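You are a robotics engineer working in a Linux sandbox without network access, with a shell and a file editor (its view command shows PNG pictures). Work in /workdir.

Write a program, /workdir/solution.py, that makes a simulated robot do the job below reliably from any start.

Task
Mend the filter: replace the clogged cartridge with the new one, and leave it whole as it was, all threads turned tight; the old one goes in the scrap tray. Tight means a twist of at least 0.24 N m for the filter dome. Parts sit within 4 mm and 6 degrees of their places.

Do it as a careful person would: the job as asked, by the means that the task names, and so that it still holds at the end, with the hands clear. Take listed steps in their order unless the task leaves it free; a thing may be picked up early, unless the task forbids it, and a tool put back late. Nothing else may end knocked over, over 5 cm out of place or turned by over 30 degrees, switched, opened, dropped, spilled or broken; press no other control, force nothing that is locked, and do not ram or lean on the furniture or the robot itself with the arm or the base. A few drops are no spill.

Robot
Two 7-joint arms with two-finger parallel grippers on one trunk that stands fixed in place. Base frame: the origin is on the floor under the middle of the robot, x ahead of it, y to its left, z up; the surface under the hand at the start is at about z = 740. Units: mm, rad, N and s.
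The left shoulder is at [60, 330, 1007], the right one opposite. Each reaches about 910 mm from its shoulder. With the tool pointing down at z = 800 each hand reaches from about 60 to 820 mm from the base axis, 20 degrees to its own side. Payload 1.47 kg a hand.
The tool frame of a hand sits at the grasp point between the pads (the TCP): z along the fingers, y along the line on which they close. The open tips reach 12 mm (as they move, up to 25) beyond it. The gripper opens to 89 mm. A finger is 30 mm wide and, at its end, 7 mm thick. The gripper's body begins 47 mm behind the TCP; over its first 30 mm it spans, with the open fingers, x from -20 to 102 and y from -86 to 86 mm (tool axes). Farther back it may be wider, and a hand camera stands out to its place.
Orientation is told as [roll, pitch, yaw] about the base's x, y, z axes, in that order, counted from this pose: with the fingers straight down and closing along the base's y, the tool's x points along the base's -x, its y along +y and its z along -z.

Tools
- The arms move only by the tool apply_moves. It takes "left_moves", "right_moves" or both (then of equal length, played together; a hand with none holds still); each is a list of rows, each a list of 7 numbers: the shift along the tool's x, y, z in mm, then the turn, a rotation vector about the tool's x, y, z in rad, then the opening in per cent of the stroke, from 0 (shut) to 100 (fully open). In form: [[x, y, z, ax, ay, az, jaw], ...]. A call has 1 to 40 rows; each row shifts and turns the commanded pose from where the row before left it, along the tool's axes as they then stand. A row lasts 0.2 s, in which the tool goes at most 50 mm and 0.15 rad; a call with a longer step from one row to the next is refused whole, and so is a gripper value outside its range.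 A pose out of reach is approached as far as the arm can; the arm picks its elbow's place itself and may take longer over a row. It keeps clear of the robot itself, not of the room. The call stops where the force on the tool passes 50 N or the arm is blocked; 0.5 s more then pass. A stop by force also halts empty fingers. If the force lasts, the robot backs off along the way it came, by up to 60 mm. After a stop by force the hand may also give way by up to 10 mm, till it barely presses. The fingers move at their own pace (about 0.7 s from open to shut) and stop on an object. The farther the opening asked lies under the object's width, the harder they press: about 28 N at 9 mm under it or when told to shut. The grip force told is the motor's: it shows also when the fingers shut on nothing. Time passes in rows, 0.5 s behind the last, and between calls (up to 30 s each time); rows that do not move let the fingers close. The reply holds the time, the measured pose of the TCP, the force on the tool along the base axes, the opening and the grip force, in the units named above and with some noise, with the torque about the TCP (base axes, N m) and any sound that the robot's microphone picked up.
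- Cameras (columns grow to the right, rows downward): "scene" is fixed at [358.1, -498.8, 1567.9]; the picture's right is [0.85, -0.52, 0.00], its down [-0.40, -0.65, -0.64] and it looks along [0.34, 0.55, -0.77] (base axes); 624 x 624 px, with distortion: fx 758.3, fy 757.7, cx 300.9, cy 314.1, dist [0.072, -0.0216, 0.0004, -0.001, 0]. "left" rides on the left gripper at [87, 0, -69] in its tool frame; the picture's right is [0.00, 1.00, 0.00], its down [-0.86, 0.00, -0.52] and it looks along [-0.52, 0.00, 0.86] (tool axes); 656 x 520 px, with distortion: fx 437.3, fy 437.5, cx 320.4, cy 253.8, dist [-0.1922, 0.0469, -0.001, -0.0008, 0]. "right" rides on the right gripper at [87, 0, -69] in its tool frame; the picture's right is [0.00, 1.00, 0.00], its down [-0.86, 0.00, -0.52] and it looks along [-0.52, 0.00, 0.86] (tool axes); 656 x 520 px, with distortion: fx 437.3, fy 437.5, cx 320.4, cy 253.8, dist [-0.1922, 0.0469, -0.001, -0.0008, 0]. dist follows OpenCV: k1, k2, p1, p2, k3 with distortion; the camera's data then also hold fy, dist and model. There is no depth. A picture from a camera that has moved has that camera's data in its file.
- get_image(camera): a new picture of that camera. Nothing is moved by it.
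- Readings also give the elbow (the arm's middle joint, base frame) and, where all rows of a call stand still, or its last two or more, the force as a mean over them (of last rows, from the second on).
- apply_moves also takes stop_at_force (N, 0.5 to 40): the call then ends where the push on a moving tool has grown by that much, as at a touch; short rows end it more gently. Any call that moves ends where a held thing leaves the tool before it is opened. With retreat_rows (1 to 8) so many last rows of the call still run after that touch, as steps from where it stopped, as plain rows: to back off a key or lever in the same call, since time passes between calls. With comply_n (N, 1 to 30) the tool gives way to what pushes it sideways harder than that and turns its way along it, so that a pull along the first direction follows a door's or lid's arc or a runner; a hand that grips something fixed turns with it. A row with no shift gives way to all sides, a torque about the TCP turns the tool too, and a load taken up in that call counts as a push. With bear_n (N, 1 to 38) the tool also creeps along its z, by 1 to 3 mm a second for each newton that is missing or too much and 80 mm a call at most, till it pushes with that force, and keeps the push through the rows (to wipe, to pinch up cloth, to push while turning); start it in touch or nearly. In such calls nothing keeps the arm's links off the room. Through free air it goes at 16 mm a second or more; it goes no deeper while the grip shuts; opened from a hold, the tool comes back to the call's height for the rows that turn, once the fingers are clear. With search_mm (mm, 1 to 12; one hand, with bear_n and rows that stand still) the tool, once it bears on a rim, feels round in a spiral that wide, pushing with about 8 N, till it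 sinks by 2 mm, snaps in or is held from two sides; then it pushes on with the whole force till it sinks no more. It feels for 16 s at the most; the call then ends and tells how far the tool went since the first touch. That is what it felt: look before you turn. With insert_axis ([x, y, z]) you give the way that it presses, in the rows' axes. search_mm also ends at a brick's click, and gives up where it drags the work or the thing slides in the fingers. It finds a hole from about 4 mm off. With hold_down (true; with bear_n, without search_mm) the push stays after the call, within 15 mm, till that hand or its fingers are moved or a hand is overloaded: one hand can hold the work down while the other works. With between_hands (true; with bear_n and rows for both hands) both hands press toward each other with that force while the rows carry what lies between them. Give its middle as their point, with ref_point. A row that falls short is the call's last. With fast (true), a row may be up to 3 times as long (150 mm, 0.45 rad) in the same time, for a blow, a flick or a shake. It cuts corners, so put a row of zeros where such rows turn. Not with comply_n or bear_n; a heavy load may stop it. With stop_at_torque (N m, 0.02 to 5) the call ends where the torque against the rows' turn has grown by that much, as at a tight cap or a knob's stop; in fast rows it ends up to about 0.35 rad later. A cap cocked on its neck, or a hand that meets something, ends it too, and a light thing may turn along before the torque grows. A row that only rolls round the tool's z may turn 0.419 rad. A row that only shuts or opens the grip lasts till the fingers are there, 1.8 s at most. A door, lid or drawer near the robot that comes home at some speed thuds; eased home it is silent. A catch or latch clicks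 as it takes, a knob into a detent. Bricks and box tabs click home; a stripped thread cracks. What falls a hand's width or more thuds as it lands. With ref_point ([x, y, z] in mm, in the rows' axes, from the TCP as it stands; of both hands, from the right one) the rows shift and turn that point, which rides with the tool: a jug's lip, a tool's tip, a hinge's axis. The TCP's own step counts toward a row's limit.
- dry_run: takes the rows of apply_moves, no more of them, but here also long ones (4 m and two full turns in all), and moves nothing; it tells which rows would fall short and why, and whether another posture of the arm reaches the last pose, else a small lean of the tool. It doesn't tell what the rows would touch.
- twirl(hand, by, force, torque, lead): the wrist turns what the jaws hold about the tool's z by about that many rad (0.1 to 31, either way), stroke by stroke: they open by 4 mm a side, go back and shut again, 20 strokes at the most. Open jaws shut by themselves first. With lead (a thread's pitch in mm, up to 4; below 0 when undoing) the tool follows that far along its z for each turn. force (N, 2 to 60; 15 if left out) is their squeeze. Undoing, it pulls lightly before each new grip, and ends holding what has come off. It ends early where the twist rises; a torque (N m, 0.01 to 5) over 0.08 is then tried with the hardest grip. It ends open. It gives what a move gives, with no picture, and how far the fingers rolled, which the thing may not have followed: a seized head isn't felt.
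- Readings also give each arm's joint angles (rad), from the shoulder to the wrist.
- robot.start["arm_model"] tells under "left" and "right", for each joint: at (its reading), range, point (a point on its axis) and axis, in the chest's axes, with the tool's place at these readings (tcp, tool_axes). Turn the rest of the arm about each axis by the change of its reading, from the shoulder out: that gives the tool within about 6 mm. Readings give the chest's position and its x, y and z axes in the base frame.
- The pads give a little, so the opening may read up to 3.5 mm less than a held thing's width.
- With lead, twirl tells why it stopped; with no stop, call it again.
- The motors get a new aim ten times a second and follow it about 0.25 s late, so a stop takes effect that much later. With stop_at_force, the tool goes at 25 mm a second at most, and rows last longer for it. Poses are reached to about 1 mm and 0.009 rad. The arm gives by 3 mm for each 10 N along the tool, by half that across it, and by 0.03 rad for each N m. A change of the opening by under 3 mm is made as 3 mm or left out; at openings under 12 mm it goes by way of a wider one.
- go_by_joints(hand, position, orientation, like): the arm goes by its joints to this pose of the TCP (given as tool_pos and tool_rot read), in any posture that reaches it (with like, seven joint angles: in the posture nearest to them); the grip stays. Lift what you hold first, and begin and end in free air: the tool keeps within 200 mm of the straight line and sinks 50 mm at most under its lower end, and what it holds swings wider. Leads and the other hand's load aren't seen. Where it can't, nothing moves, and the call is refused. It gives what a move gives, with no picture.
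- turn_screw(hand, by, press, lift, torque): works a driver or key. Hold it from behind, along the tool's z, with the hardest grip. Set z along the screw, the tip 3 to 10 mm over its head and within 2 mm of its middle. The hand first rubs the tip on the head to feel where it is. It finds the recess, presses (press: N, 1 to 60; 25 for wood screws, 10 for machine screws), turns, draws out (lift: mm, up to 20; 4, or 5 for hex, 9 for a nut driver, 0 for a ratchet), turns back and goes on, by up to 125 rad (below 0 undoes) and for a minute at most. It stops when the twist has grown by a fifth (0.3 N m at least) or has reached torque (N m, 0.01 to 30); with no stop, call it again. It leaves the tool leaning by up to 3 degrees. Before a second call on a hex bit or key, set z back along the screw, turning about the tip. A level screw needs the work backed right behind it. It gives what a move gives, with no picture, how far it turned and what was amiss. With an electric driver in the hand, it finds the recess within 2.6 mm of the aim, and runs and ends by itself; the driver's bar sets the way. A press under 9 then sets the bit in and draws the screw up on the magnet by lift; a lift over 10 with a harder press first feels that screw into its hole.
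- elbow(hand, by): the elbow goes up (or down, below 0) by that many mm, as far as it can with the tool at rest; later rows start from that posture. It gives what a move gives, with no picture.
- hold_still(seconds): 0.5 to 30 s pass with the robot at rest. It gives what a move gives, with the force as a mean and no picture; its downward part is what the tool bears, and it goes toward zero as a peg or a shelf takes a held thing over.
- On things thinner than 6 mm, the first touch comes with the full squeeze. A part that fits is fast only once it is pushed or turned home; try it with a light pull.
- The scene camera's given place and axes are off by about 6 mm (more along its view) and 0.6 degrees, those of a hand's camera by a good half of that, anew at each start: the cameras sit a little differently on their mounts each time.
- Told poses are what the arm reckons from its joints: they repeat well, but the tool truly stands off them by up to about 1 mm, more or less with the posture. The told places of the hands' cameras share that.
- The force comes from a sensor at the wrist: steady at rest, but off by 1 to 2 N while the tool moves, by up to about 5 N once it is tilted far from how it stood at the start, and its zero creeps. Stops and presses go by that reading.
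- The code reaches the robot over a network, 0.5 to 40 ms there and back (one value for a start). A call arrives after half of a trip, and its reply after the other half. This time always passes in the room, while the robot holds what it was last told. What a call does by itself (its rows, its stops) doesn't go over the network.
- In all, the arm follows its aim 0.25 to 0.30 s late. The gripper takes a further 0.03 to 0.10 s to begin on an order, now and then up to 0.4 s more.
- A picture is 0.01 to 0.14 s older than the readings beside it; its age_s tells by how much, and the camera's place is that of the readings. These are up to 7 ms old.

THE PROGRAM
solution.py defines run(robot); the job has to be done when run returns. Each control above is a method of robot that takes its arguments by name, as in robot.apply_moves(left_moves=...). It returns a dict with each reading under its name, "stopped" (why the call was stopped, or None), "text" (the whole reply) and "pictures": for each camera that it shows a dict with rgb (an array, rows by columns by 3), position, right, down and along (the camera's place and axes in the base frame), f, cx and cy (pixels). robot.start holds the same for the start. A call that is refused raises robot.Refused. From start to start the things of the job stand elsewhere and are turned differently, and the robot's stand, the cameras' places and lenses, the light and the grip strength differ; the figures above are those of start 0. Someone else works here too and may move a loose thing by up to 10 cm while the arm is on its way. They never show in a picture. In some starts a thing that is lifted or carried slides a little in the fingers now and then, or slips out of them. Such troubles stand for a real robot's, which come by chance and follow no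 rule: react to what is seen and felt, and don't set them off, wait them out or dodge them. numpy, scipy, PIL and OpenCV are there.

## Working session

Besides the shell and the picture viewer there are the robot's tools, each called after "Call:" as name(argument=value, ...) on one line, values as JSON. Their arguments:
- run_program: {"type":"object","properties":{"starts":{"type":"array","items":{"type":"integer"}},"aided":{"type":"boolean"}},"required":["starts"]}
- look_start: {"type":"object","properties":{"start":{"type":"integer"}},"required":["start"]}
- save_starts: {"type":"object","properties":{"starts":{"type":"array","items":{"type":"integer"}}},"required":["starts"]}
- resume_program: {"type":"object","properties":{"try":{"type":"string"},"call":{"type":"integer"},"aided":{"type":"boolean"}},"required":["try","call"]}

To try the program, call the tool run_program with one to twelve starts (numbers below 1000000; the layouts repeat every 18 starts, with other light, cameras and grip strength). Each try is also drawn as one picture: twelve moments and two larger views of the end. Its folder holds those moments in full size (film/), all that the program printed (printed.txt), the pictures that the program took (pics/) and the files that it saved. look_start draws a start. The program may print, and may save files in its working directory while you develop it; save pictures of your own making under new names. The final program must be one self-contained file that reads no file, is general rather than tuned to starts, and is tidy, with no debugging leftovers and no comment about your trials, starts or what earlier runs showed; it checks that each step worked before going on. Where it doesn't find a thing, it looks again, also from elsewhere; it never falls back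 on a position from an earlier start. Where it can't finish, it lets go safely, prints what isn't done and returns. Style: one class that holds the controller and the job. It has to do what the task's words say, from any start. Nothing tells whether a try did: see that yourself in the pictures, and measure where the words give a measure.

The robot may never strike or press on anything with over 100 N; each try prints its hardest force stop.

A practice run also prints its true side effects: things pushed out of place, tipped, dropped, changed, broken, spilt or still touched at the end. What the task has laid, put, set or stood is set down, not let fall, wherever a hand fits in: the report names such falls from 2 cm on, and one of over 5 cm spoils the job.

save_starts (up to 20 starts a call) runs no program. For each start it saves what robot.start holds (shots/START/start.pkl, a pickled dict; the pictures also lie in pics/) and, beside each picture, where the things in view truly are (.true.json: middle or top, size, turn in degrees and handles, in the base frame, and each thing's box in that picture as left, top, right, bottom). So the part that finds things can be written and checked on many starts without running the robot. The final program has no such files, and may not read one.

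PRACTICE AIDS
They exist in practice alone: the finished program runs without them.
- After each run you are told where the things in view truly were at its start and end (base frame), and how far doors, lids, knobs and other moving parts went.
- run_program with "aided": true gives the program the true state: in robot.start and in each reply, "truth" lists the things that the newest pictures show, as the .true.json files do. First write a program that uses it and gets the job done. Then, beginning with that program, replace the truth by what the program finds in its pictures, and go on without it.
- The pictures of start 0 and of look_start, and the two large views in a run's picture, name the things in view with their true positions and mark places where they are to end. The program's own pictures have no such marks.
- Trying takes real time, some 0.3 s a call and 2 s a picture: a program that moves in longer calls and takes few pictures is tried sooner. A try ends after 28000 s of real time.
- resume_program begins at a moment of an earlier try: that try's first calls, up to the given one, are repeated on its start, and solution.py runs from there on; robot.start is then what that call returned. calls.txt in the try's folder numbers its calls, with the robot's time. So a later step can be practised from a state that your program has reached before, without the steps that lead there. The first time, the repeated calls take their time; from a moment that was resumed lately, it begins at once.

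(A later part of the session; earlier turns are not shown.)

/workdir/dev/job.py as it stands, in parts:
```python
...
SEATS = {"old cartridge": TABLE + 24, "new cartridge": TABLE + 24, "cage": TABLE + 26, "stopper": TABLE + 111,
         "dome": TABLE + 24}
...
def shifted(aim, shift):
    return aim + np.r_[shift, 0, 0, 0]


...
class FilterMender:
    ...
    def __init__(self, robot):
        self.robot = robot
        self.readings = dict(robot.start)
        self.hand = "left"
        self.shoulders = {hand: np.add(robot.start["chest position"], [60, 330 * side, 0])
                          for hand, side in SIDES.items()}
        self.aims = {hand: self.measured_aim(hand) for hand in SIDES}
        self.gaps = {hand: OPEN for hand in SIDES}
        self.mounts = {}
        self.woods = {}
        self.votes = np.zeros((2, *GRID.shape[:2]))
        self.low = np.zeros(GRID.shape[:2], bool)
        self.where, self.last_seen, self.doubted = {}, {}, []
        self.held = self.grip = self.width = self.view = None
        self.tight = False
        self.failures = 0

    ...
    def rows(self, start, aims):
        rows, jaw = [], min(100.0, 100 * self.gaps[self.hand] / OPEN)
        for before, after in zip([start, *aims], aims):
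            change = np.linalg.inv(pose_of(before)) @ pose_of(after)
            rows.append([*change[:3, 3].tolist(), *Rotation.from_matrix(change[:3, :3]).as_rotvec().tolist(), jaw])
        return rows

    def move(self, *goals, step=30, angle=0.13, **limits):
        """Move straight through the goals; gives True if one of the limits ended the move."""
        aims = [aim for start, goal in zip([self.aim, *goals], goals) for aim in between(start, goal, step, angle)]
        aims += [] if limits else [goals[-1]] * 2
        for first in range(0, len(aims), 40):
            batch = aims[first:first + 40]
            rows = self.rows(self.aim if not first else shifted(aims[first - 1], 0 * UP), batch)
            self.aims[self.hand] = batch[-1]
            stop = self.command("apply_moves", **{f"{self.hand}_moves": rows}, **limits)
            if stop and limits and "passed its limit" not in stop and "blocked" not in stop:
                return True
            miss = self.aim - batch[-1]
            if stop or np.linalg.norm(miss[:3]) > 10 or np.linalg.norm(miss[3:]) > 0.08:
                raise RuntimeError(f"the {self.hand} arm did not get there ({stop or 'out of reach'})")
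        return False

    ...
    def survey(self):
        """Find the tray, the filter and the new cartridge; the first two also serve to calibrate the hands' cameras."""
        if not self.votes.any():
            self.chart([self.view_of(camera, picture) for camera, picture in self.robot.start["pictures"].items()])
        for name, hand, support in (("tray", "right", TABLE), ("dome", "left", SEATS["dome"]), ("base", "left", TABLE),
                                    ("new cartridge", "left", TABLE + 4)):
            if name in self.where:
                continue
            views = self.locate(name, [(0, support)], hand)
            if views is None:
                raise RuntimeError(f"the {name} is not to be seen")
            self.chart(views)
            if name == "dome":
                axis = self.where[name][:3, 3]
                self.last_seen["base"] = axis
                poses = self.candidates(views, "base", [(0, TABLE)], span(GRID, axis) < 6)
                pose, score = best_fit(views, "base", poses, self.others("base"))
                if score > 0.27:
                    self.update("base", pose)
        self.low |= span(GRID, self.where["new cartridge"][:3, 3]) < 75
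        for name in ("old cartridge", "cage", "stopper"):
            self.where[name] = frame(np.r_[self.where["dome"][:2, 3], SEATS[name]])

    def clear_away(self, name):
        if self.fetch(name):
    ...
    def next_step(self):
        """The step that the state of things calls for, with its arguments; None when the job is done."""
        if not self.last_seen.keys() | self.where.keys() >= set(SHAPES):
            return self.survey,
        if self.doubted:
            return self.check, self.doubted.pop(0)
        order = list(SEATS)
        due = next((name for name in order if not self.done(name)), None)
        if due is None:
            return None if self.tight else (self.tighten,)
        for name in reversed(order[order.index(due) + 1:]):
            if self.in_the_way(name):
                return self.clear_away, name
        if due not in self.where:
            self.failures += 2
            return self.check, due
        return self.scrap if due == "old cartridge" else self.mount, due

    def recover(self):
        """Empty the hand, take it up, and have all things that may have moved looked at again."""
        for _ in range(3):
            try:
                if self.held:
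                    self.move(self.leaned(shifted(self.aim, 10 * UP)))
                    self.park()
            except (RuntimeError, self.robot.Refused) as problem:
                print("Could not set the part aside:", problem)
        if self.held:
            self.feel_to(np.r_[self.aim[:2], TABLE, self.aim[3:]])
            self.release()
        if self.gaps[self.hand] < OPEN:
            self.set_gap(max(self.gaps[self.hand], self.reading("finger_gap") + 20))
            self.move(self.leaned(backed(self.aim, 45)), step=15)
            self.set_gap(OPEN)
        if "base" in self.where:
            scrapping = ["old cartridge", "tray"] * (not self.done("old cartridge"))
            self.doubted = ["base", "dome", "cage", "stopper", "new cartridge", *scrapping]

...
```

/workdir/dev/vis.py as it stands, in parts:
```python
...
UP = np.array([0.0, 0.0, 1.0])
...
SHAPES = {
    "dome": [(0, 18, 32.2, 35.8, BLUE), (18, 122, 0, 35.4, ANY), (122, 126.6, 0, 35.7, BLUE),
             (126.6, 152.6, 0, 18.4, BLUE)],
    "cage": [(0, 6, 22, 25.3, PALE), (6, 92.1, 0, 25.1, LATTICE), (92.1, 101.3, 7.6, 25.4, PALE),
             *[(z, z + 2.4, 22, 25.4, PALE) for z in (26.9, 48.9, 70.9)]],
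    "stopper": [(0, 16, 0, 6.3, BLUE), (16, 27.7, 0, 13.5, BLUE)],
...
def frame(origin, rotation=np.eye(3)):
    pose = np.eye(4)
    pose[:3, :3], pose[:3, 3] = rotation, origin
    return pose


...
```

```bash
        s.log.append(dict(tag=s.step, n=s.robot.n, cam=c, pic=p, tool=None if c == 'scene' else s.tool(), gap=float(s.reading('finger_gap')), mount=s.mounts.get(c), wood=s.woods[c], where=dict(s.where), held=s.held, truth={k: s.robot.truth[k] for k in s.robot.seen}))
        return v
    def sees(s, name):
        b = s.where[name]; ok = super().sees(name); s.log[-1].setdefault('sees', []).append((name, b, ok, s.where[name]))
        s.say('  pic%d sees' % (len(s.log) - 1), name, ok, LAST['share'], 'at', r1(s.where[name][:3, 3]), 'tilt %.1f' % np.degrees(tilt_of(s.where[name])), 'moved', r1((s.where[name] - b)[:3, 3]), s.err(name)); return ok
    def locate(s, name, *a):
        s.say(' locate', name); r = super().locate(name, *a)
        s.say(' located', name, r is not None, 'pic%d' % (len(s.log) - 1), r1(s.where[name][:3, 3]) if name in s.where else None, s.err(name)); return r
    def calibrate(s, *a):
        r = super().calibrate(*a); m = s.mounts.get(s.hand); s.say(' calibrate', s.hand, None if m is None else (r1(m[:3, 3]), Rotation.from_matrix(m[:3, :3]).as_rotvec().round(4).tolist())); return r
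    def feel_to(s, goal, *a, **k):
        r = super().feel_to(goal, *a, **k)
        s.say('  feel', r1(s.aim[:3]), 'short %.1f' % r, 'F', s.reading('wrist_force').tolist(), 'foot %s' % r1(carry(s.tool(), s.grip[:3, 3])) if s.held else ''); return r
    def travel(s, goal, **k):
        if s.held and s.drops and s.drops[0][0] == s.step and span(s.aim, goal) > 60:
            _, frac, dz, kick = s.drops.pop(0); s.say('DEV DROP', s.held)
            mid = s.aim + (goal - s.aim) * frac; mid[2] = max(s.aim[2], goal[2]) * 0 + TABLE + dz - carry(pose_of(np.r_[0, 0, 0, mid[3:]]), s.grip[:3, 3])[2]; mid[3:5] += kick
            super().travel(mid); s.gaps[s.hand] = OPEN; s.command('apply_moves', **{s.hand + '_moves': [[0, 0, 0, 0, 0, 0, 100]] * 3}); s.gaps[s.hand] = 0; s.move(s.aim)
        try: super().travel(goal, **k)
        finally:
            if DEV.get('verbose'): s.say('  travel', s.hand, np.round(s.aim, 2).tolist(), 'goal z %.0f' % goal[2], 'elbow', s.reading('elbow').round().tolist(), 'q7 %.1f' % s.reading('joint angles')[6])
    def set_gap(s, gap):
        super().set_gap(gap)
        if gap == 0: s.say('  shut', s.reading('finger_gap'), np.round(s.aim, 2).tolist(), 'F', s.reading('wrist_force').tolist())
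    def twist(s):
        t = super().twist(); s.say('  twist', t, np.round(s.aim, 2).tolist(), 'F', s.reading('wrist_force').tolist()); return t
    def snapshot(s):
        s.states[s.robot.n] = pickle.dumps({k: v for k, v in s.__dict__.items() if k not in ('robot', 'log', 'view', 'readings', 'states', 'drops')})
    def next_step(s):
        s.snapshot(); st = super().next_step()
        s.step = 'end' if st is None else ' '.join([st[0].__name__, *st[1:]]); s.say('STEP', s.step)
        if s.step == DEV.get('until'): return None
        return st
    def recover(s):
        s.step = 'recover'; s.say('RECOVER'); super().recover()
def run(robot):
    j = Dev(Spy(robot)); t = time.time()
    if DEV.get('resume'):
        name, n = DEV['resume']; j.__dict__.update(pickle.loads(pickle.load(open('/workdir/runs/%s/states.pkl' % name, 'rb'))[n])); j.robot.n = n
    try: j.work()
    except Exception: print('CRASH', traceback.format_exc())
    finally:
        pickle.dump(j.log, open('log.pkl', 'wb')); pickle.dump(j.states, open('states.pkl', 'wb'))
        print('real %.0f s cpu %.0f' % (time.time() - t, time.process_time())); print(' ' * 3000)
E
cat > build.py <<'E'
import sys
d='/workdir/dev/'
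s=open(d+'vis.py').read()+'\n\n'+open(d+'job.py').read()
if len(sys.argv)>1: s+=open(d+'devtail.py').read().replace('__DEV__',sys.argv[1])
compile(s,'solution.py','exec'); open('/workdir/solution.py','w').write(s)
E
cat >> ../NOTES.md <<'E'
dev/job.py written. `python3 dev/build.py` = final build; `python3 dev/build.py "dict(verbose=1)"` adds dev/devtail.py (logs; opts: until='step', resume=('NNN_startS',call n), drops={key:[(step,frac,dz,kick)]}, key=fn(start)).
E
python3 build.py "dict(verbose=1)"; cd ..; python3 - <<'E'
import pickle,time,numpy as np
import solution as S
class R: Refused=KeyError
for k in range(18):
    R.start=pickle.load(open(f'shots/{k}/start.pkl','rb'))
    j=S.FilterMender(R); V={c:j.view_of(c,p) for c,p in R.start['pictures'].items()}; j.chart(V.values())
    import json,glob
    T={t['name']:t for t in json.load(open(glob.glob(f'shots/{k}/pics/*scene*.true.json')[0]))} if 0 else None
    out=[]
    for n,sup in(('tray',740),('dome',764),('new cartridge',744)):
        t=time.time(); p,q=S._best_fit([V['scene']],n,j.candidates([V['scene']],n,[(0,sup)],np.ones(S.GRID.shape[:2],bool)),[])
        out.append((None if p is None else p[:2,3].round().tolist(),round(float(q),2),round(time.time()-t,1)))
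    print(k,out,[np.round(a[5],2) for a in j.aims.values()])
E
head -c 600 shots/0/pics/*scene*.true.json
```

```text
0 [([621.0, -226.0], 0.3, 0.1), ([620.0, 82.0], 0.58, 0.2), ([663.0, 247.0], 0.41, 0.2)] [np.float64(-0.0), np.float64(0.0)]
1 [([645.0, -405.0], 0.47, 0.2), ([492.0, -65.0], 0.67, 0.2), ([567.0, 192.0], 0.85, 0.3)] [np.float64(0.0), np.float64(0.0)]
2 [([724.0, -228.0], 0.69, 0.2), ([592.0, 140.0], 0.55, 0.2), ([617.0, 176.0], 0.28, 0.2)] [np.float64(0.0), np.float64(-0.0)]
3 [([584.0, -295.0], 0.37, 0.2), ([552.0, 82.0], 0.5, 0.2), ([576.0, 285.0], 0.67, 0.3)] [np.float64(0.0), np.float64(-0.0)]
4 [([643.0, -257.0], 0.73, 0.1), ([684.0, 64.0], 0.69, 0.3), ([717.0, 304.0], 0.76, 0.2)] [np.float64(0.0), np.float64(0.0)]
5 [([622.0, -247.0], 0.65, 0.2), ([677.0, 108.0], 0.64, 0.2), ([640.0, 357.0], 0.64, 0.2)] [np.float64(0.0), np.float64(-0.0)]
6 [([593.0, -293.0], 0.17, 0.1), ([572.0, 84.0], 0.67, 0.2), ([612.0, 260.0], 0.55, 0.3)] [np.float64(0.0), np.float64(0.0)]
7 [([567.0, -311.0], 0.55, 0.2), ([574.0, -26.0], 0.73, 0.2), ([628.0, 320.0], 0.79, 0.3)] [np.float64(0.0), np.float64(-0.0)]
8 [(None, 0.0, 0.1), ([591.0, -2.0], 0.66, 0.2), ([677.0, 280.0], 0.77, 0.2)] [np.float64(-0.0), np.float64(-0.0)]
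9 [([679.0, -161.0], 0.54, 0.2), ([758.0, 237.0], 0.73, 0.2), ([689.0, 421.0], 0.66, 0.2)] [np.float64(0.0), np.float64(-0.0)]
10 [([642.0, -290.0], 0.32, 0.2), ([579.0, 52.0], 0.52, 0.2), ([616.0, 255.0], 0.75, 0.2)] [np.float64(-0.0), np.float64(-0.0)]
11 [([538.0, -270.0], 0.44, 0.2), ([556.0, -4.0], 0.61, 0.2), ([593.0, 251.0], 0.87, 0.3)] [np.float64(0.0), np.float64(0.0)]
12 [([612.0, -255.0], 0.59, 0.1), ([512.0, 85.0], 0.67, 0.2), ([617.0, 344.0], 0.61, 0.3)] [np.float64(0.0), np.float64(-0.0)]
13 [([627.0, -136.0], 0.56, 0.2), ([692.0, 165.0], 0.67, 0.2), ([580.0, 396.0], 0.9, 0.2)] [np.float64(-0.0), np.float64(0.0)]
14 [([720.0, -213.0], 0.77, 0.2), ([686.0, 126.0], 0.58, 0.2), ([697.0, 306.0], 0.76, 0.3)] [np.float64(-0.0), np.float64(0.0)]
15 [([699.0, -333.0], 0.09, 0.1), ([651.0, 25.0], 0.73, 0.2), ([666.0, 206.0], 0.76, 0.2)] [np.float64(-0.0), np.float64(0.0)]
16 [([552.0, -280.0], 0.47, 0.2), ([558.0, -11.0], 0.64, 0.3), ([614.0, 299.0], 0.89, 0.3)] [np.float64(0.0), np.float64(0.0)]
17 [([596.0, -227.0], 0.47, 0.2), ([547.0, -27.0], 0.72, 0.2), ([581.0, 226.0], 0.67, 0.2)] [np.float64(-0.0), np.float64(0.0)]
{"time_s": 0.0, "things": [{"name": "water filter", "centre": [640.0, 42.0, 810.0], "size": [202.0, 127.0, 141.0], "yaw": -69.0, "tilt": 0, "foot_top_z": [740.0, 881.0], "box": [193, 312, 333, 410]}, {"name": "new cartridge", "centre": [660.0, 252.0, 794.0], "size": [42.0, 40.0, 100.0], "yaw": 88.0, "tilt": 0, "foot_top_z": [744.0, 844.0], "box": [193, 203, 227, 271]}, {"name": "cartridge cage", "centre": [615.0, 82.0, 816.0], "size": [51.0, 51.0, 101.0], "yaw": -69.0, "tilt": 0, "foot_top_z": [766.0, 867.0], "box": [217, 294, 261, 351]}, {"name": "sealing stopper", "centre": [615.0, 82.0, 865
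```

Call:
run_program(starts=[0,9], aided=true)

```text
start 0: the program ran to its end; ended at 0 s after 0 calls; force stops 0; side effects: none; picture: runs/014_start0/film.png
truly, at the start (base frame, mm): water filter middle [640.0, 42.0, 810.0], turned -69.0 degrees; new cartridge middle [660.0, 252.0, 794.0], turned 88.0 degrees; cartridge cage middle [615.0, 82.0, 816.0], turned -69.0 degrees; sealing stopper middle [615.0, 82.0, 865.0], turned -69.0 degrees; filter dome middle [615.0, 82.0, 841.0], turned -69.0 degrees; clogged cartridge middle [615.0, 82.0, 814.0], turned -69.0 degrees; scrap top [621.0, -224.0, 744.0], turned -87.0 degrees; steel dish middle [660.0, 252.0, 745.0], turned -92.0 degrees
truly, at the end (base frame, mm): water filter middle [640.0, 42.0, 810.0], turned -69.0 degrees; new cartridge middle [660.0, 252.0, 794.0], turned 88.0 degrees; cartridge cage middle [615.0, 82.0, 816.0], turned -69.0 degrees; sealing stopper middle [615.0, 82.0, 865.0], turned -69.0 degrees; filter dome middle [615.0, 82.0, 841.0], turned -69.0 degrees; clogged cartridge middle [615.0, 82.0, 814.0], turned -69.0 degrees; scrap top [621.0, -224.0, 744.0], turned -87.0 degrees; steel dish middle [660.0, 252.0, 745.0], turned -92.0 degrees

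start 9: the program ran to its end; ended at 0 s after 0 calls; force stops 0; side effects: none; picture: runs/014_start9/film.png
truly, at the start (base frame, mm): water filter middle [743.0, 174.0, 810.0], turned -91.0 degrees; new cartridge middle [662.0, 399.0, 794.0], turned 113.0 degrees; cartridge cage middle [735.0, 220.0, 816.0], turned -91.0 degrees; sealing stopper middle [735.0, 220.0, 865.0], turned -91.0 degrees; filter dome middle [735.0, 220.0, 841.0], turned -91.0 degrees; clogged cartridge middle [735.0, 220.0, 814.0], turned -91.0 degrees; scrap top [664.0, -172.0, 744.0], turned -95.0 degrees
truly, at the end (base frame, mm): water filter middle [743.0, 174.0, 810.0], turned -91.0 degrees; new cartridge middle [662.0, 399.0, 794.0], turned 113.0 degrees; cartridge cage middle [735.0, 220.0, 816.0], turned -91.0 degrees; sealing stopper middle [735.0, 220.0, 865.0], turned -91.0 degrees; filter dome middle [735.0, 220.0, 841.0], turned -91.0 degrees; clogged cartridge middle [735.0, 220.0, 814.0], turned -91.0 degrees; scrap top [664.0, -172.0, 744.0], turned -95.0 degrees
```

```bash
cd /workdir && cut -c1-300 runs/014_start0/printed.txt | head -30
```

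```text
   0     0 STEP survey
   0     0  locate tray
CRASH Traceback (most recent call last):
  File "solution.py", line 1306, in run
    try: j.work()
         ~~~~~~^^
  File "solution.py", line 1203, in work
    step[0](*step[1:])
    ~~~~~~~^^^^^^^^^^^
  File "solution.py", line 1065, in survey
    views = self.locate(name, [(0, support)], hand)
  File "solution.py", line 1273, in locate
    s.say(' locate', name); r = super().locate(name, *a)
                                ~~~~~~~~~~~~~~^^^^^^^^^^
  File "solution.py", line 825, in locate
    for view in self.lookouts(name):
                ~~~~~~~~~~~~~^^^^^^
  File "solution.py", line 814, in lookouts
    for point in [self.last_seen[name]] * (name in self.last_seen) + [None, *tour, None]:
                  ~~~~~~~~~~~~~~^^^^^^
KeyError: 'tray'

real 0 s cpu 1
                                                                                                                                                                                                                                                                                                            
```

```bash
cd /workdir/dev && python3 - <<'E'
s=open('job.py').read()
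s=s.replace('''        for point in [self.last_seen[name]] * (name in self.last_seen) + [None, *tour, None]:
''','''        hints = [self.last_seen[name]] if name in self.last_seen else []
        for point in [*hints, None, *tour, None]:
''')
s=s.replace("if not self.last_seen.keys() | self.where.keys() >= set(SHAPES):","if not self.surveyed:")
s=s.replace("        self.tight = False\n        self.failures = 0","        self.surveyed = self.tight = False\n        self.failures = 0")
s=s.replace('''            self.where[name] = frame(np.r_[self.where["dome"][:2, 3], SEATS[name]])
''','''            self.where[name] = frame(np.r_[self.where["dome"][:2, 3], SEATS[name]])
        self.surveyed = True
''')
s=s.replace('''        if "base" in self.where:
            scrapping''','''        if self.surveyed:
            scrapping''')
s=s.replace("self.rows(self.aim if not first else shifted(aims[first - 1], 0 * UP), batch)","self.rows(aims[first - 1] if first else self.aim, batch)")
open('job.py','w').write(s)
E
wc -l vis.py job.py devtail.py; python3 -m pyflakes job.py 2>&1 | head -3; python3 build.py "dict(verbose=1)"; wc -l ../solution.py
```

```text
  386 vis.py
  832 job.py
   92 devtail.py
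 1310 total
python3.13: No module named pyflakes
1312 ../solution.py
```

Call:
run_program(starts=[0], aided=true)

```text
start 0: the program ran to its end; ended at 609 s after 264 calls; force stops 0; side effects: none; picture: runs/015_start0/film.png
truly, at the start (base frame, mm): water filter middle [640.0, 42.0, 810.0], turned -69.0 degrees; new cartridge middle [660.0, 252.0, 794.0], turned 88.0 degrees; cartridge cage middle [615.0, 82.0, 816.0], turned -69.0 degrees; sealing stopper middle [615.0, 82.0, 865.0], turned -69.0 degrees; filter dome middle [615.0, 82.0, 841.0], turned -69.0 degrees; clogged cartridge middle [615.0, 82.0, 814.0], turned -69.0 degrees; scrap top [621.0, -224.0, 744.0], turned -87.0 degrees; steel dish middle [660.0, 252.0, 745.0], turned -92.0 degrees
truly, at the end (base frame, mm): water filter middle [641.0, 43.0, 810.0], turned -68.0 degrees; new cartridge middle [660.0, 252.0, 794.0], turned 88.0 degrees; cartridge cage middle [500.0, 210.0, 790.0], turned -60.0 degrees; sealing stopper middle [500.0, 211.0, 839.0], turned -60.0 degrees; filter dome middle [454.0, 36.0, 816.0], turned -82.0 degrees; clogged cartridge middle [624.0, -227.0, 794.0], turned -119.0 degrees; scrap top [621.0, -224.0, 744.0], turned -87.0 degrees; scrap tray middle [621.0, -224.0, 760.0], turned -87.0 degrees; steel dish middle [660.0, 252.0, 745.0], turned -92.0 degrees; network plug middle [566.0, -438.0, 746.0], turned 90.0 degrees; network plug middle [566.0, -482.0, 746.0], turned 90.0 degrees; teal t-shirt middle [630.0, 533.0, 781.0], its own corners (two of the hem, then the upper outer ends) [[694.0, 533.0, 746.0], [633.0, 530.0, 746.0], [595.0, 627.0, 746.0], [680.0, 452.0, 746.0]], the middle of its top edge [555.0, 562.0, 751.0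], 18% lying open; power plug middle [568.0, -538.0, 745.0], turned 90.0 degrees
```

```bash
cd /workdir && grep -v "  travel" runs/015_start0/printed.txt | cut -c1-170 | head -120
```

```text
   0     0 STEP survey
   0     0  locate tray
    best_fit tray 1 views 6 poses q 0.46 ([617.0, -230.0, 760.0], 0) 0.1s
   9    17  calibrate right ([1.5, -1.1, -2.7], [-0.0032, 0.0014, 0.0006])
    best_fit tray 4 views 1 poses q 0.75 ([623.0, -224.0, 760.0], 0) 0.0s
   9    17  located tray True pic4 [622.9, -223.8, 740.0] ERR [1.9, 0.3, 0.0] tilt 0/0
   9    17  locate dome
    best_fit dome 1 views 6 poses q 0.29 ([618.0, 84.0, 836.0], 4) 0.1s
  19    38  calibrate left ([1.8, 0.6, 1.8], [-0.0004, 0.0018, 0.0021])
    best_fit dome 4 views 1 poses q 0.66 ([616.0, 82.0, 840.0], 0) 0.0s
  19    38  located dome True pic9 [616.2, 82.2, 764.0] ERR [1.2, 0.2, -0.7] tilt 0/0
    best_fit base 4 views 6 poses q 0.47 ([616.0, 82.0, 763.0], 0) 0.3s
  19    38  locate new cartridge
    best_fit new cartridge 1 views 6 poses q 0.23 ([789.0, -117.0, 797.0], 18) 0.1s
      [24 apply_moves] left hand out of reach, approached as far as the arm can: row 7 (row 7: the arm is stretched; short by 5.0 mm and 0.122 rad)
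Trouble: the left arm did not get there (out of reach)
  24    48 RECOVER
  24    48 STEP survey
  24    48 STEP clear_away dome
  27    52   pic12 sees base True sh 0.81/0.81 ag 0.75 at [616.6, 82.6, 739.7] tilt 0.0 moved [0.2, 0.3, -0.0] ERR [1.3, 0.6, -0.3] tilt 0/0
  27    52   pic12 sees dome True sh 0.80/0.81 ag 0.86 at [616.3, 82.3, 764.0] tilt 0.0 moved [-0.1, -0.1, -0.0] ERR [1.3, 0.3, -0.7] tilt 0/0
  28    55   feel [616.6, 82.5, 921.1] short 0.6 F [-0.3, -0.1, -0.5] 
  29    55   pic13 sees base True sh 0.82/0.82 ag 0.70 at [616.8, 82.4, 739.7] tilt 0.0 moved [0.2, -0.1, -0.0] ERR [1.6, 0.5, -0.3] tilt 0/0
  29    55   pic13 sees dome True sh 0.69/0.73 ag 0.77 at [616.5, 82.3, 764.0] tilt 0.0 moved [-0.1, 0.1, 0.0] ERR [1.5, 0.3, -0.7] tilt 0/0
  30    57   shut 37.6 [616.7, 82.6, 921.2, 0.0, 0.0, 0.08] F [0.0, -0.2, -0.4]
      [31 twirl] fingers rolled: -17.977 | strokes: 6 | stopped: it has come off its thread and is still held
  32   124   feel [615.2, 82.6, 949.3] short 1.1 F [0.2, 0.2, -1.9] foot [613.7, 83.0, 792.1]
  34   128   pic14 sees dome True sh 0.57/0.78 ag 0.69 at [616.8, 82.7, 894.5] tilt 0.4 moved [2.5, 0.2, 0.1] ERR [0.5, 0.2, -0.2] tilt 0/0
  38   139   pic15 sees dome True sh 0.67/0.69 ag 0.67 at [454.1, 35.1, 757.2] tilt 0.2 moved [0.0, -0.0, -0.0] ERR [0.4, -0.1, -0.5] tilt 0/0
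  40   143   feel [455.1, 35.5, 896.7] short 7.6 F [-0.6, 0.4, 0.0] foot [455.4, 35.6, 739.6]
  44   147   pic16 sees dome True sh 0.61/0.64 ag 0.79 at [454.6, 35.7, 739.9] tilt 0.0 moved [-0.9, 0.2, -0.1] ERR [0.6, -0.3, 0.2] tilt 0/0
  44   147 STEP clear_away cage
  47   151   pic17 sees base True sh 0.68/0.68 ag 0.85 at [616.5, 82.7, 739.7] tilt 0.0 moved [-0.2, 0.3, -0.1] ERR [0.6, -0.1, -0.4] tilt 0/0
  47   151   pic17 sees cage True sh 0.73/0.75 ag 0.31 at [616.4, 82.6, 765.8] tilt 0.0 moved [-0.0, 0.0, -0.1] ERR [1.4, -0.4, 0.5] tilt 0/0
  48   154   feel [616.6, 82.6, 861.5] short 0.4 F [-0.3, 0.2, -0.4] 
  49   154   pic18 sees base True sh 0.63/0.63 ag 0.68 at [616.3, 82.9, 739.7] tilt 0.0 moved [-0.2, 0.2, 0.0] ERR [0.4, 0.1, -0.4] tilt 0/0
  49   154   pic18 sees cage True sh 0.74/0.74 ag 0.41 at [616.3, 82.8, 765.8] tilt 0.0 moved [0.1, 0.0, -0.0] ERR [1.3, -0.2, 0.5] tilt 0/0
  50   155   shut 49.5 [616.8, 82.4, 861.9, 0.0, 0.0, 0.08] F [-0.2, -0.1, -0.4]
  51   157   feel [616.4, 82.5, 874.2] short 0.5 F [0.1, -0.1, -1.2] foot [615.9, 82.7, 778.1]
  53   160   pic19 sees cage True sh 0.70/0.70 ag 0.55 at [616.0, 82.3, 879.2] tilt 0.2 moved [0.2, -0.3, -0.0] ERR [1.0, 0.2, -0.1] tilt 0/0
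  56   164   pic20 sees cage True sh 0.71/0.73 ag 0.57 at [499.5, 209.4, 756.2] tilt 0.2 moved [0.2, 0.1, -0.0] ERR [0.6, 0.3, -0.2] tilt 0/0
  58   168   feel [501.0, 210.3, 835.5] short 7.4 F [0.0, 0.1, -0.1] foot [500.9, 210.3, 739.4]
  62   172   pic21 sees cage True sh 0.66/0.69 ag 0.56 at [500.5, 210.1, 739.9] tilt 0.0 moved [-0.5, -0.0, -0.1] ERR [0.4, 0.1, 0.6] tilt 0/0
  62   172   pic21 sees stopper True sh 0.89/0.92 ag 1.00 at [500.1, 210.5, 824.9] tilt 0.0 moved [-0.4, 0.3, -0.0] ERR [0.1, -0.5, -0.3] tilt 0/0
  62   172 STEP scrap old cartridge
  65   175   pic22 sees base True sh 0.79/0.79 ag 0.83 at [616.5, 83.0, 739.7] tilt 0.0 moved [0.2, 0.1, -0.0] ERR [0.5, 0.2, -0.4] tilt 0/0
  65   175   pic22 sees old cartridge True sh 0.83/0.86 ag 0.92 at [616.3, 82.9, 764.0] tilt 0.0 moved [-0.1, 0.0, 0.1] ERR [1.3, -0.1, 0.1] tilt 0/0
  66   178   feel [615.7, 82.6, 861.8] short 0.7 F [0.1, 0.2, -0.2] 
  67   178   pic23 sees base True sh 0.71/0.71 ag 0.76 at [616.4, 82.8, 739.7] tilt 0.0 moved [-0.0, -0.1, 0.0] ERR [0.5, 0.1, -0.3] tilt 0/0
  67   178   pic23 sees old cartridge True sh 0.86/0.88 ag 0.86 at [616.0, 82.8, 764.0] tilt 0.0 moved [-0.2, -0.0, 0.0] ERR [1.0, -0.2, 0.1] tilt 0/0
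  68   180   shut 39.9 [615.9, 82.5, 862.2, 0.0, 0.0, 0.08] F [0.1, 0.1, -0.2]
  69   181   feel [616.1, 82.4, 874.0] short 0.3 F [0.1, 0.0, -1.4] foot [616.3, 82.2, 775.8]
  71   183   pic24 sees old cartridge True sh 0.84/0.90 ag 0.79 at [616.1, 81.9, 802.1] tilt 0.1 moved [0.1, -0.2, 0.1] ERR [0.1, -0.0, 0.2] tilt 0/0
  74   187   pic25 sees old cartridge True sh 0.81/0.87 ag 0.75 at [374.6, 159.8, 756.4] tilt 0.3 moved [-0.0, 0.5, 0.0] ERR [0.8, -0.1, -0.5] tilt 0/0
  76   191   feel [374.9, 160.1, 838.0] short 8.0 F [0.2, 0.5, -0.3] foot [374.8, 160.0, 740.0]
  80   196   pic26 sees old cartridge True sh 0.86/0.86 ag 0.86 at [374.7, 160.0, 740.0] tilt 0.0 moved [-0.3, -0.1, -0.0] ERR [0.7, 0.0, 0.1] tilt 0/0
  80   196 STEP scrap old cartridge
  84   209   pic27 sees old cartridge True sh 0.29/0.81 ag 0.88 at [371.3, 160.7, 744.9] tilt 0.0 moved [-3.3, 0.7, 4.9] ERR [-2.7, 0.7, 5.0] tilt 0/0
  85   211   feel [371.6, 160.5, 842.8] short 0.4 F [-0.2, -0.6, -0.4] 
  86   211   pic28 sees old cartridge True sh 0.74/0.84 ag 0.82 at [371.4, 160.9, 744.6] tilt 0.3 moved [0.0, 0.2, -0.3] ERR [-2.9, 0.8, 4.7] tilt 0/0
  89   215   shut 41.2 [371.0, 160.9, 842.3, 0.0, 0.0, 0.5] F [-0.4, -0.8, -0.2]
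  90   216   feel [370.5, 161.2, 854.4] short 0.6 F [-0.4, -0.3, -1.3] foot [370.8, 161.4, 756.7]
  92   218   pic29 sees old cartridge True sh 0.44/0.90 ag 0.78 at [371.1, 160.6, 767.0] tilt 1.1 moved [0.3, -0.4, 0.6] ERR [-2.7, 0.2, 5.1] tilt 1/1
  95   225   pic30 sees old cartridge True sh 0.83/0.86 ag 0.76 at [625.1, -221.6, 795.5] tilt 0.3 moved [-0.5, 0.4, -0.1] ERR [-1.6, 2.4, 4.6] tilt 0/0
  95   225   pic30 sees tray True sh 0.80/0.80 ag 0.72 at [622.8, -223.6, 740.1] tilt 0.1 moved [-0.1, 0.1, 0.1] ERR [1.8, 0.4, 0.1] tilt 0/0
  97   230   feel [622.7, -225.9, 846.1] short 12.8 F [0.0, -0.4, -0.2] foot [622.1, -224.3, 748.9]
 101   235   pic31 sees old cartridge True sh 0.74/0.75 ag 0.88 at [622.1, -223.9, 748.9] tilt 0.0 moved [-0.2, 0.3, 0.0] ERR [-1.9, 3.1, 5.0] tilt 0/0
 101   235 STEP mount new cartridge
 104   240   pic32 sees new cartridge False sh 0.11/0.11 ag 0.17 at [797.7, -104.5, 748.8] tilt 17.6 moved [0.0, 0.0, 0.0] ERR [129.3, -369.2, 2.5] tilt 18/0
Trouble: the new cartridge is not where it was
 104   240 RECOVER
 104   240 STEP check base
 107   252   pic33 sees base True sh 0.85/0.85 ag 0.95 at [616.4, 82.7, 739.6] tilt 0.0 moved [-0.0, -0.1, -0.0] ERR [0.4, -0.1, -0.4] tilt 0/0
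 107   252 STEP check dome
 110   256   pic34 sees dome True sh 0.63/0.66 ag 0.78 at [455.0, 35.8, 739.8] tilt 0.0 moved [0.3, 0.1, -0.1] ERR [1.0, -0.2, 0.1] tilt 0/0
 110   256 STEP check cage
 112   260   pic35 sees cage True sh 0.70/0.70 ag 0.56 at [500.5, 210.4, 739.9] tilt 0.0 moved [0.0, 0.2, -0.0] ERR [0.5, 0.4, 0.5] tilt 0/0
 112   260 STEP check stopper
 114   262   pic36 sees stopper True sh 0.94/0.94 ag 0.94 at [500.3, 210.8, 824.8] tilt 0.0 moved [0.2, 0.1, -0.0] ERR [0.3, -0.2, -0.3] tilt 0/0
 114   262 STEP check new cartridge
 117   271   pic37 sees new cartridge False sh 0.11/0.11 ag 0.34 at [797.7, -104.5, 748.8] tilt 17.6 moved [0.0, 0.0, 0.0] ERR [129.3, -369.2, 2.5] tilt 18/0
 117   271  locate new cartridge
    best_fit new cartridge 1 views 36 poses q 0.53 ([809.0, -110.0, 791.0], 31) 0.9s
    best_fit new cartridge 4 views 36 poses q 0.12 ([846.0, -101.0, 774.0], 67) 3.0s
    best_fit new cartridge 1 views 36 poses q 0.18 ([911.0, -166.0, 864.0], 8) 0.7s
      [128 apply_moves] right hand out of reach, approached as far as the arm can: row 9 (row 9: the arm is stretched; short by 8.0 mm and 0.0 rad)
      [130 apply_moves] right hand out of reach, approached as far as the arm can: row 4 (row 4: the arm is stretched; short by 4.0 mm and 0.07 rad)
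Trouble: the right arm did not get there (out of reach)
 130   299 RECOVER
 130   299 STEP check base
 133   308   pic44 sees base True sh 0.86/0.86 ag 0.95 at [616.6, 83.0, 739.6] tilt 0.0 moved [0.1, 0.3, -0.0] ERR [0.6, 0.2, -0.4] tilt 0/0
 133   308 STEP check dome
 136   313   pic45 sees dome True sh 0.64/0.66 ag 0.78 at [454.9, 35.7, 739.8] tilt 0.0 moved [-0.0, -0.1, -0.0] ERR [0.9, -0.3, 0.1] tilt 0/0
 136   313 STEP check cage
 138   317   pic46 sees cage True sh 0.71/0.71 ag 0.56 at [500.5, 210.4, 739.8] tilt 0.0 moved [0.0, -0.0, -0.0] ERR [0.5, 0.3, 0.5] tilt 0/0
 138   317 STEP check stopper
 140   319   pic47 sees stopper True sh 0.94/0.94 ag 0.94 at [500.4, 210.9, 824.8] tilt 0.0 moved [0.0, 0.1, -0.0] ERR [0.4, -0.1, -0.3] tilt 0/0
 140   319 STEP check new cartridge
      [142 apply_moves] right hand out of reach, approached as far as the arm can: row 21 (row 21: the arm is stretched; short by 13.0 mm and 0.035 rad)
Trouble: the right arm did not get there (out of reach)
 142   327 RECOVER
 142   327 STEP check base
 145   336   pic48 sees base True sh 0.87/0.87 ag 0.96 at [616.4, 82.7, 739.6] tilt 0.0 moved [-0.2, -0.3, -0.0] ERR [0.4, -0.1, -0.5] tilt 0/0
 145   336 STEP check dome
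 148   340   pic49 sees dome True sh 0.61/0.65 ag 0.78 at [455.0, 35.9, 739.7] tilt 0.0 moved [0.0, 0.2, -0.1] ERR [1.0, -0.1, -0.0] tilt 0/0
 148   340 STEP check cage
 150   344   pic50 sees cage True sh 0.70/0.71 ag 0.56 at [500.7, 210.5, 739.8] tilt 0.0 moved [0.1, 0.1, -0.0] ERR [0.6, 0.4, 0.4] tilt 0/0
 150   344 STEP check stopper
 152   346   pic51 sees stopper True sh 0.95/0.95 ag 0.94 at [500.3, 210.8, 824.8] tilt 0.0 moved [-0.2, -0.2, -0.0] ERR [0.3, -0.2, -0.4] tilt 0/0
 152   346 STEP check new cartridge
      [154 apply_moves] right hand out of reach, approached as far as the arm can: row 21 (row 21: the arm is stretched; short by 12.0 mm and 0.035 rad)
Trouble: the right arm did not get there (out of reach)
 154   354 RECOVER
 154   354 STEP check base
 157   363   pic52 sees base True sh 0.85/0.85 ag 0.95 at [616.4, 82.7, 739.5] tilt 0.1 moved [0.1, 0.0, -0.1] ERR [0.4, -0.1, -0.6] tilt 0/0
 157   363 STEP check dome
 160   368   pic53 sees dome True sh 0.64/0.66 ag 0.78 at [455.0, 35.7, 739.6] tilt 0.0 moved [0.0, -0.2, -0.1] ERR [1.0, -0.3, -0.1] tilt 0/0
 160   368 STEP check cage
 162   371   pic54 sees cage True sh 0.71/0.71 ag 0.56 at [500.6, 210.3, 739.7] tilt 0.0 moved [-0.1, -0.1, -0.1] ERR [0.6, 0.3, 0.4] tilt 0/0
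 162   371 STEP check stopper
```

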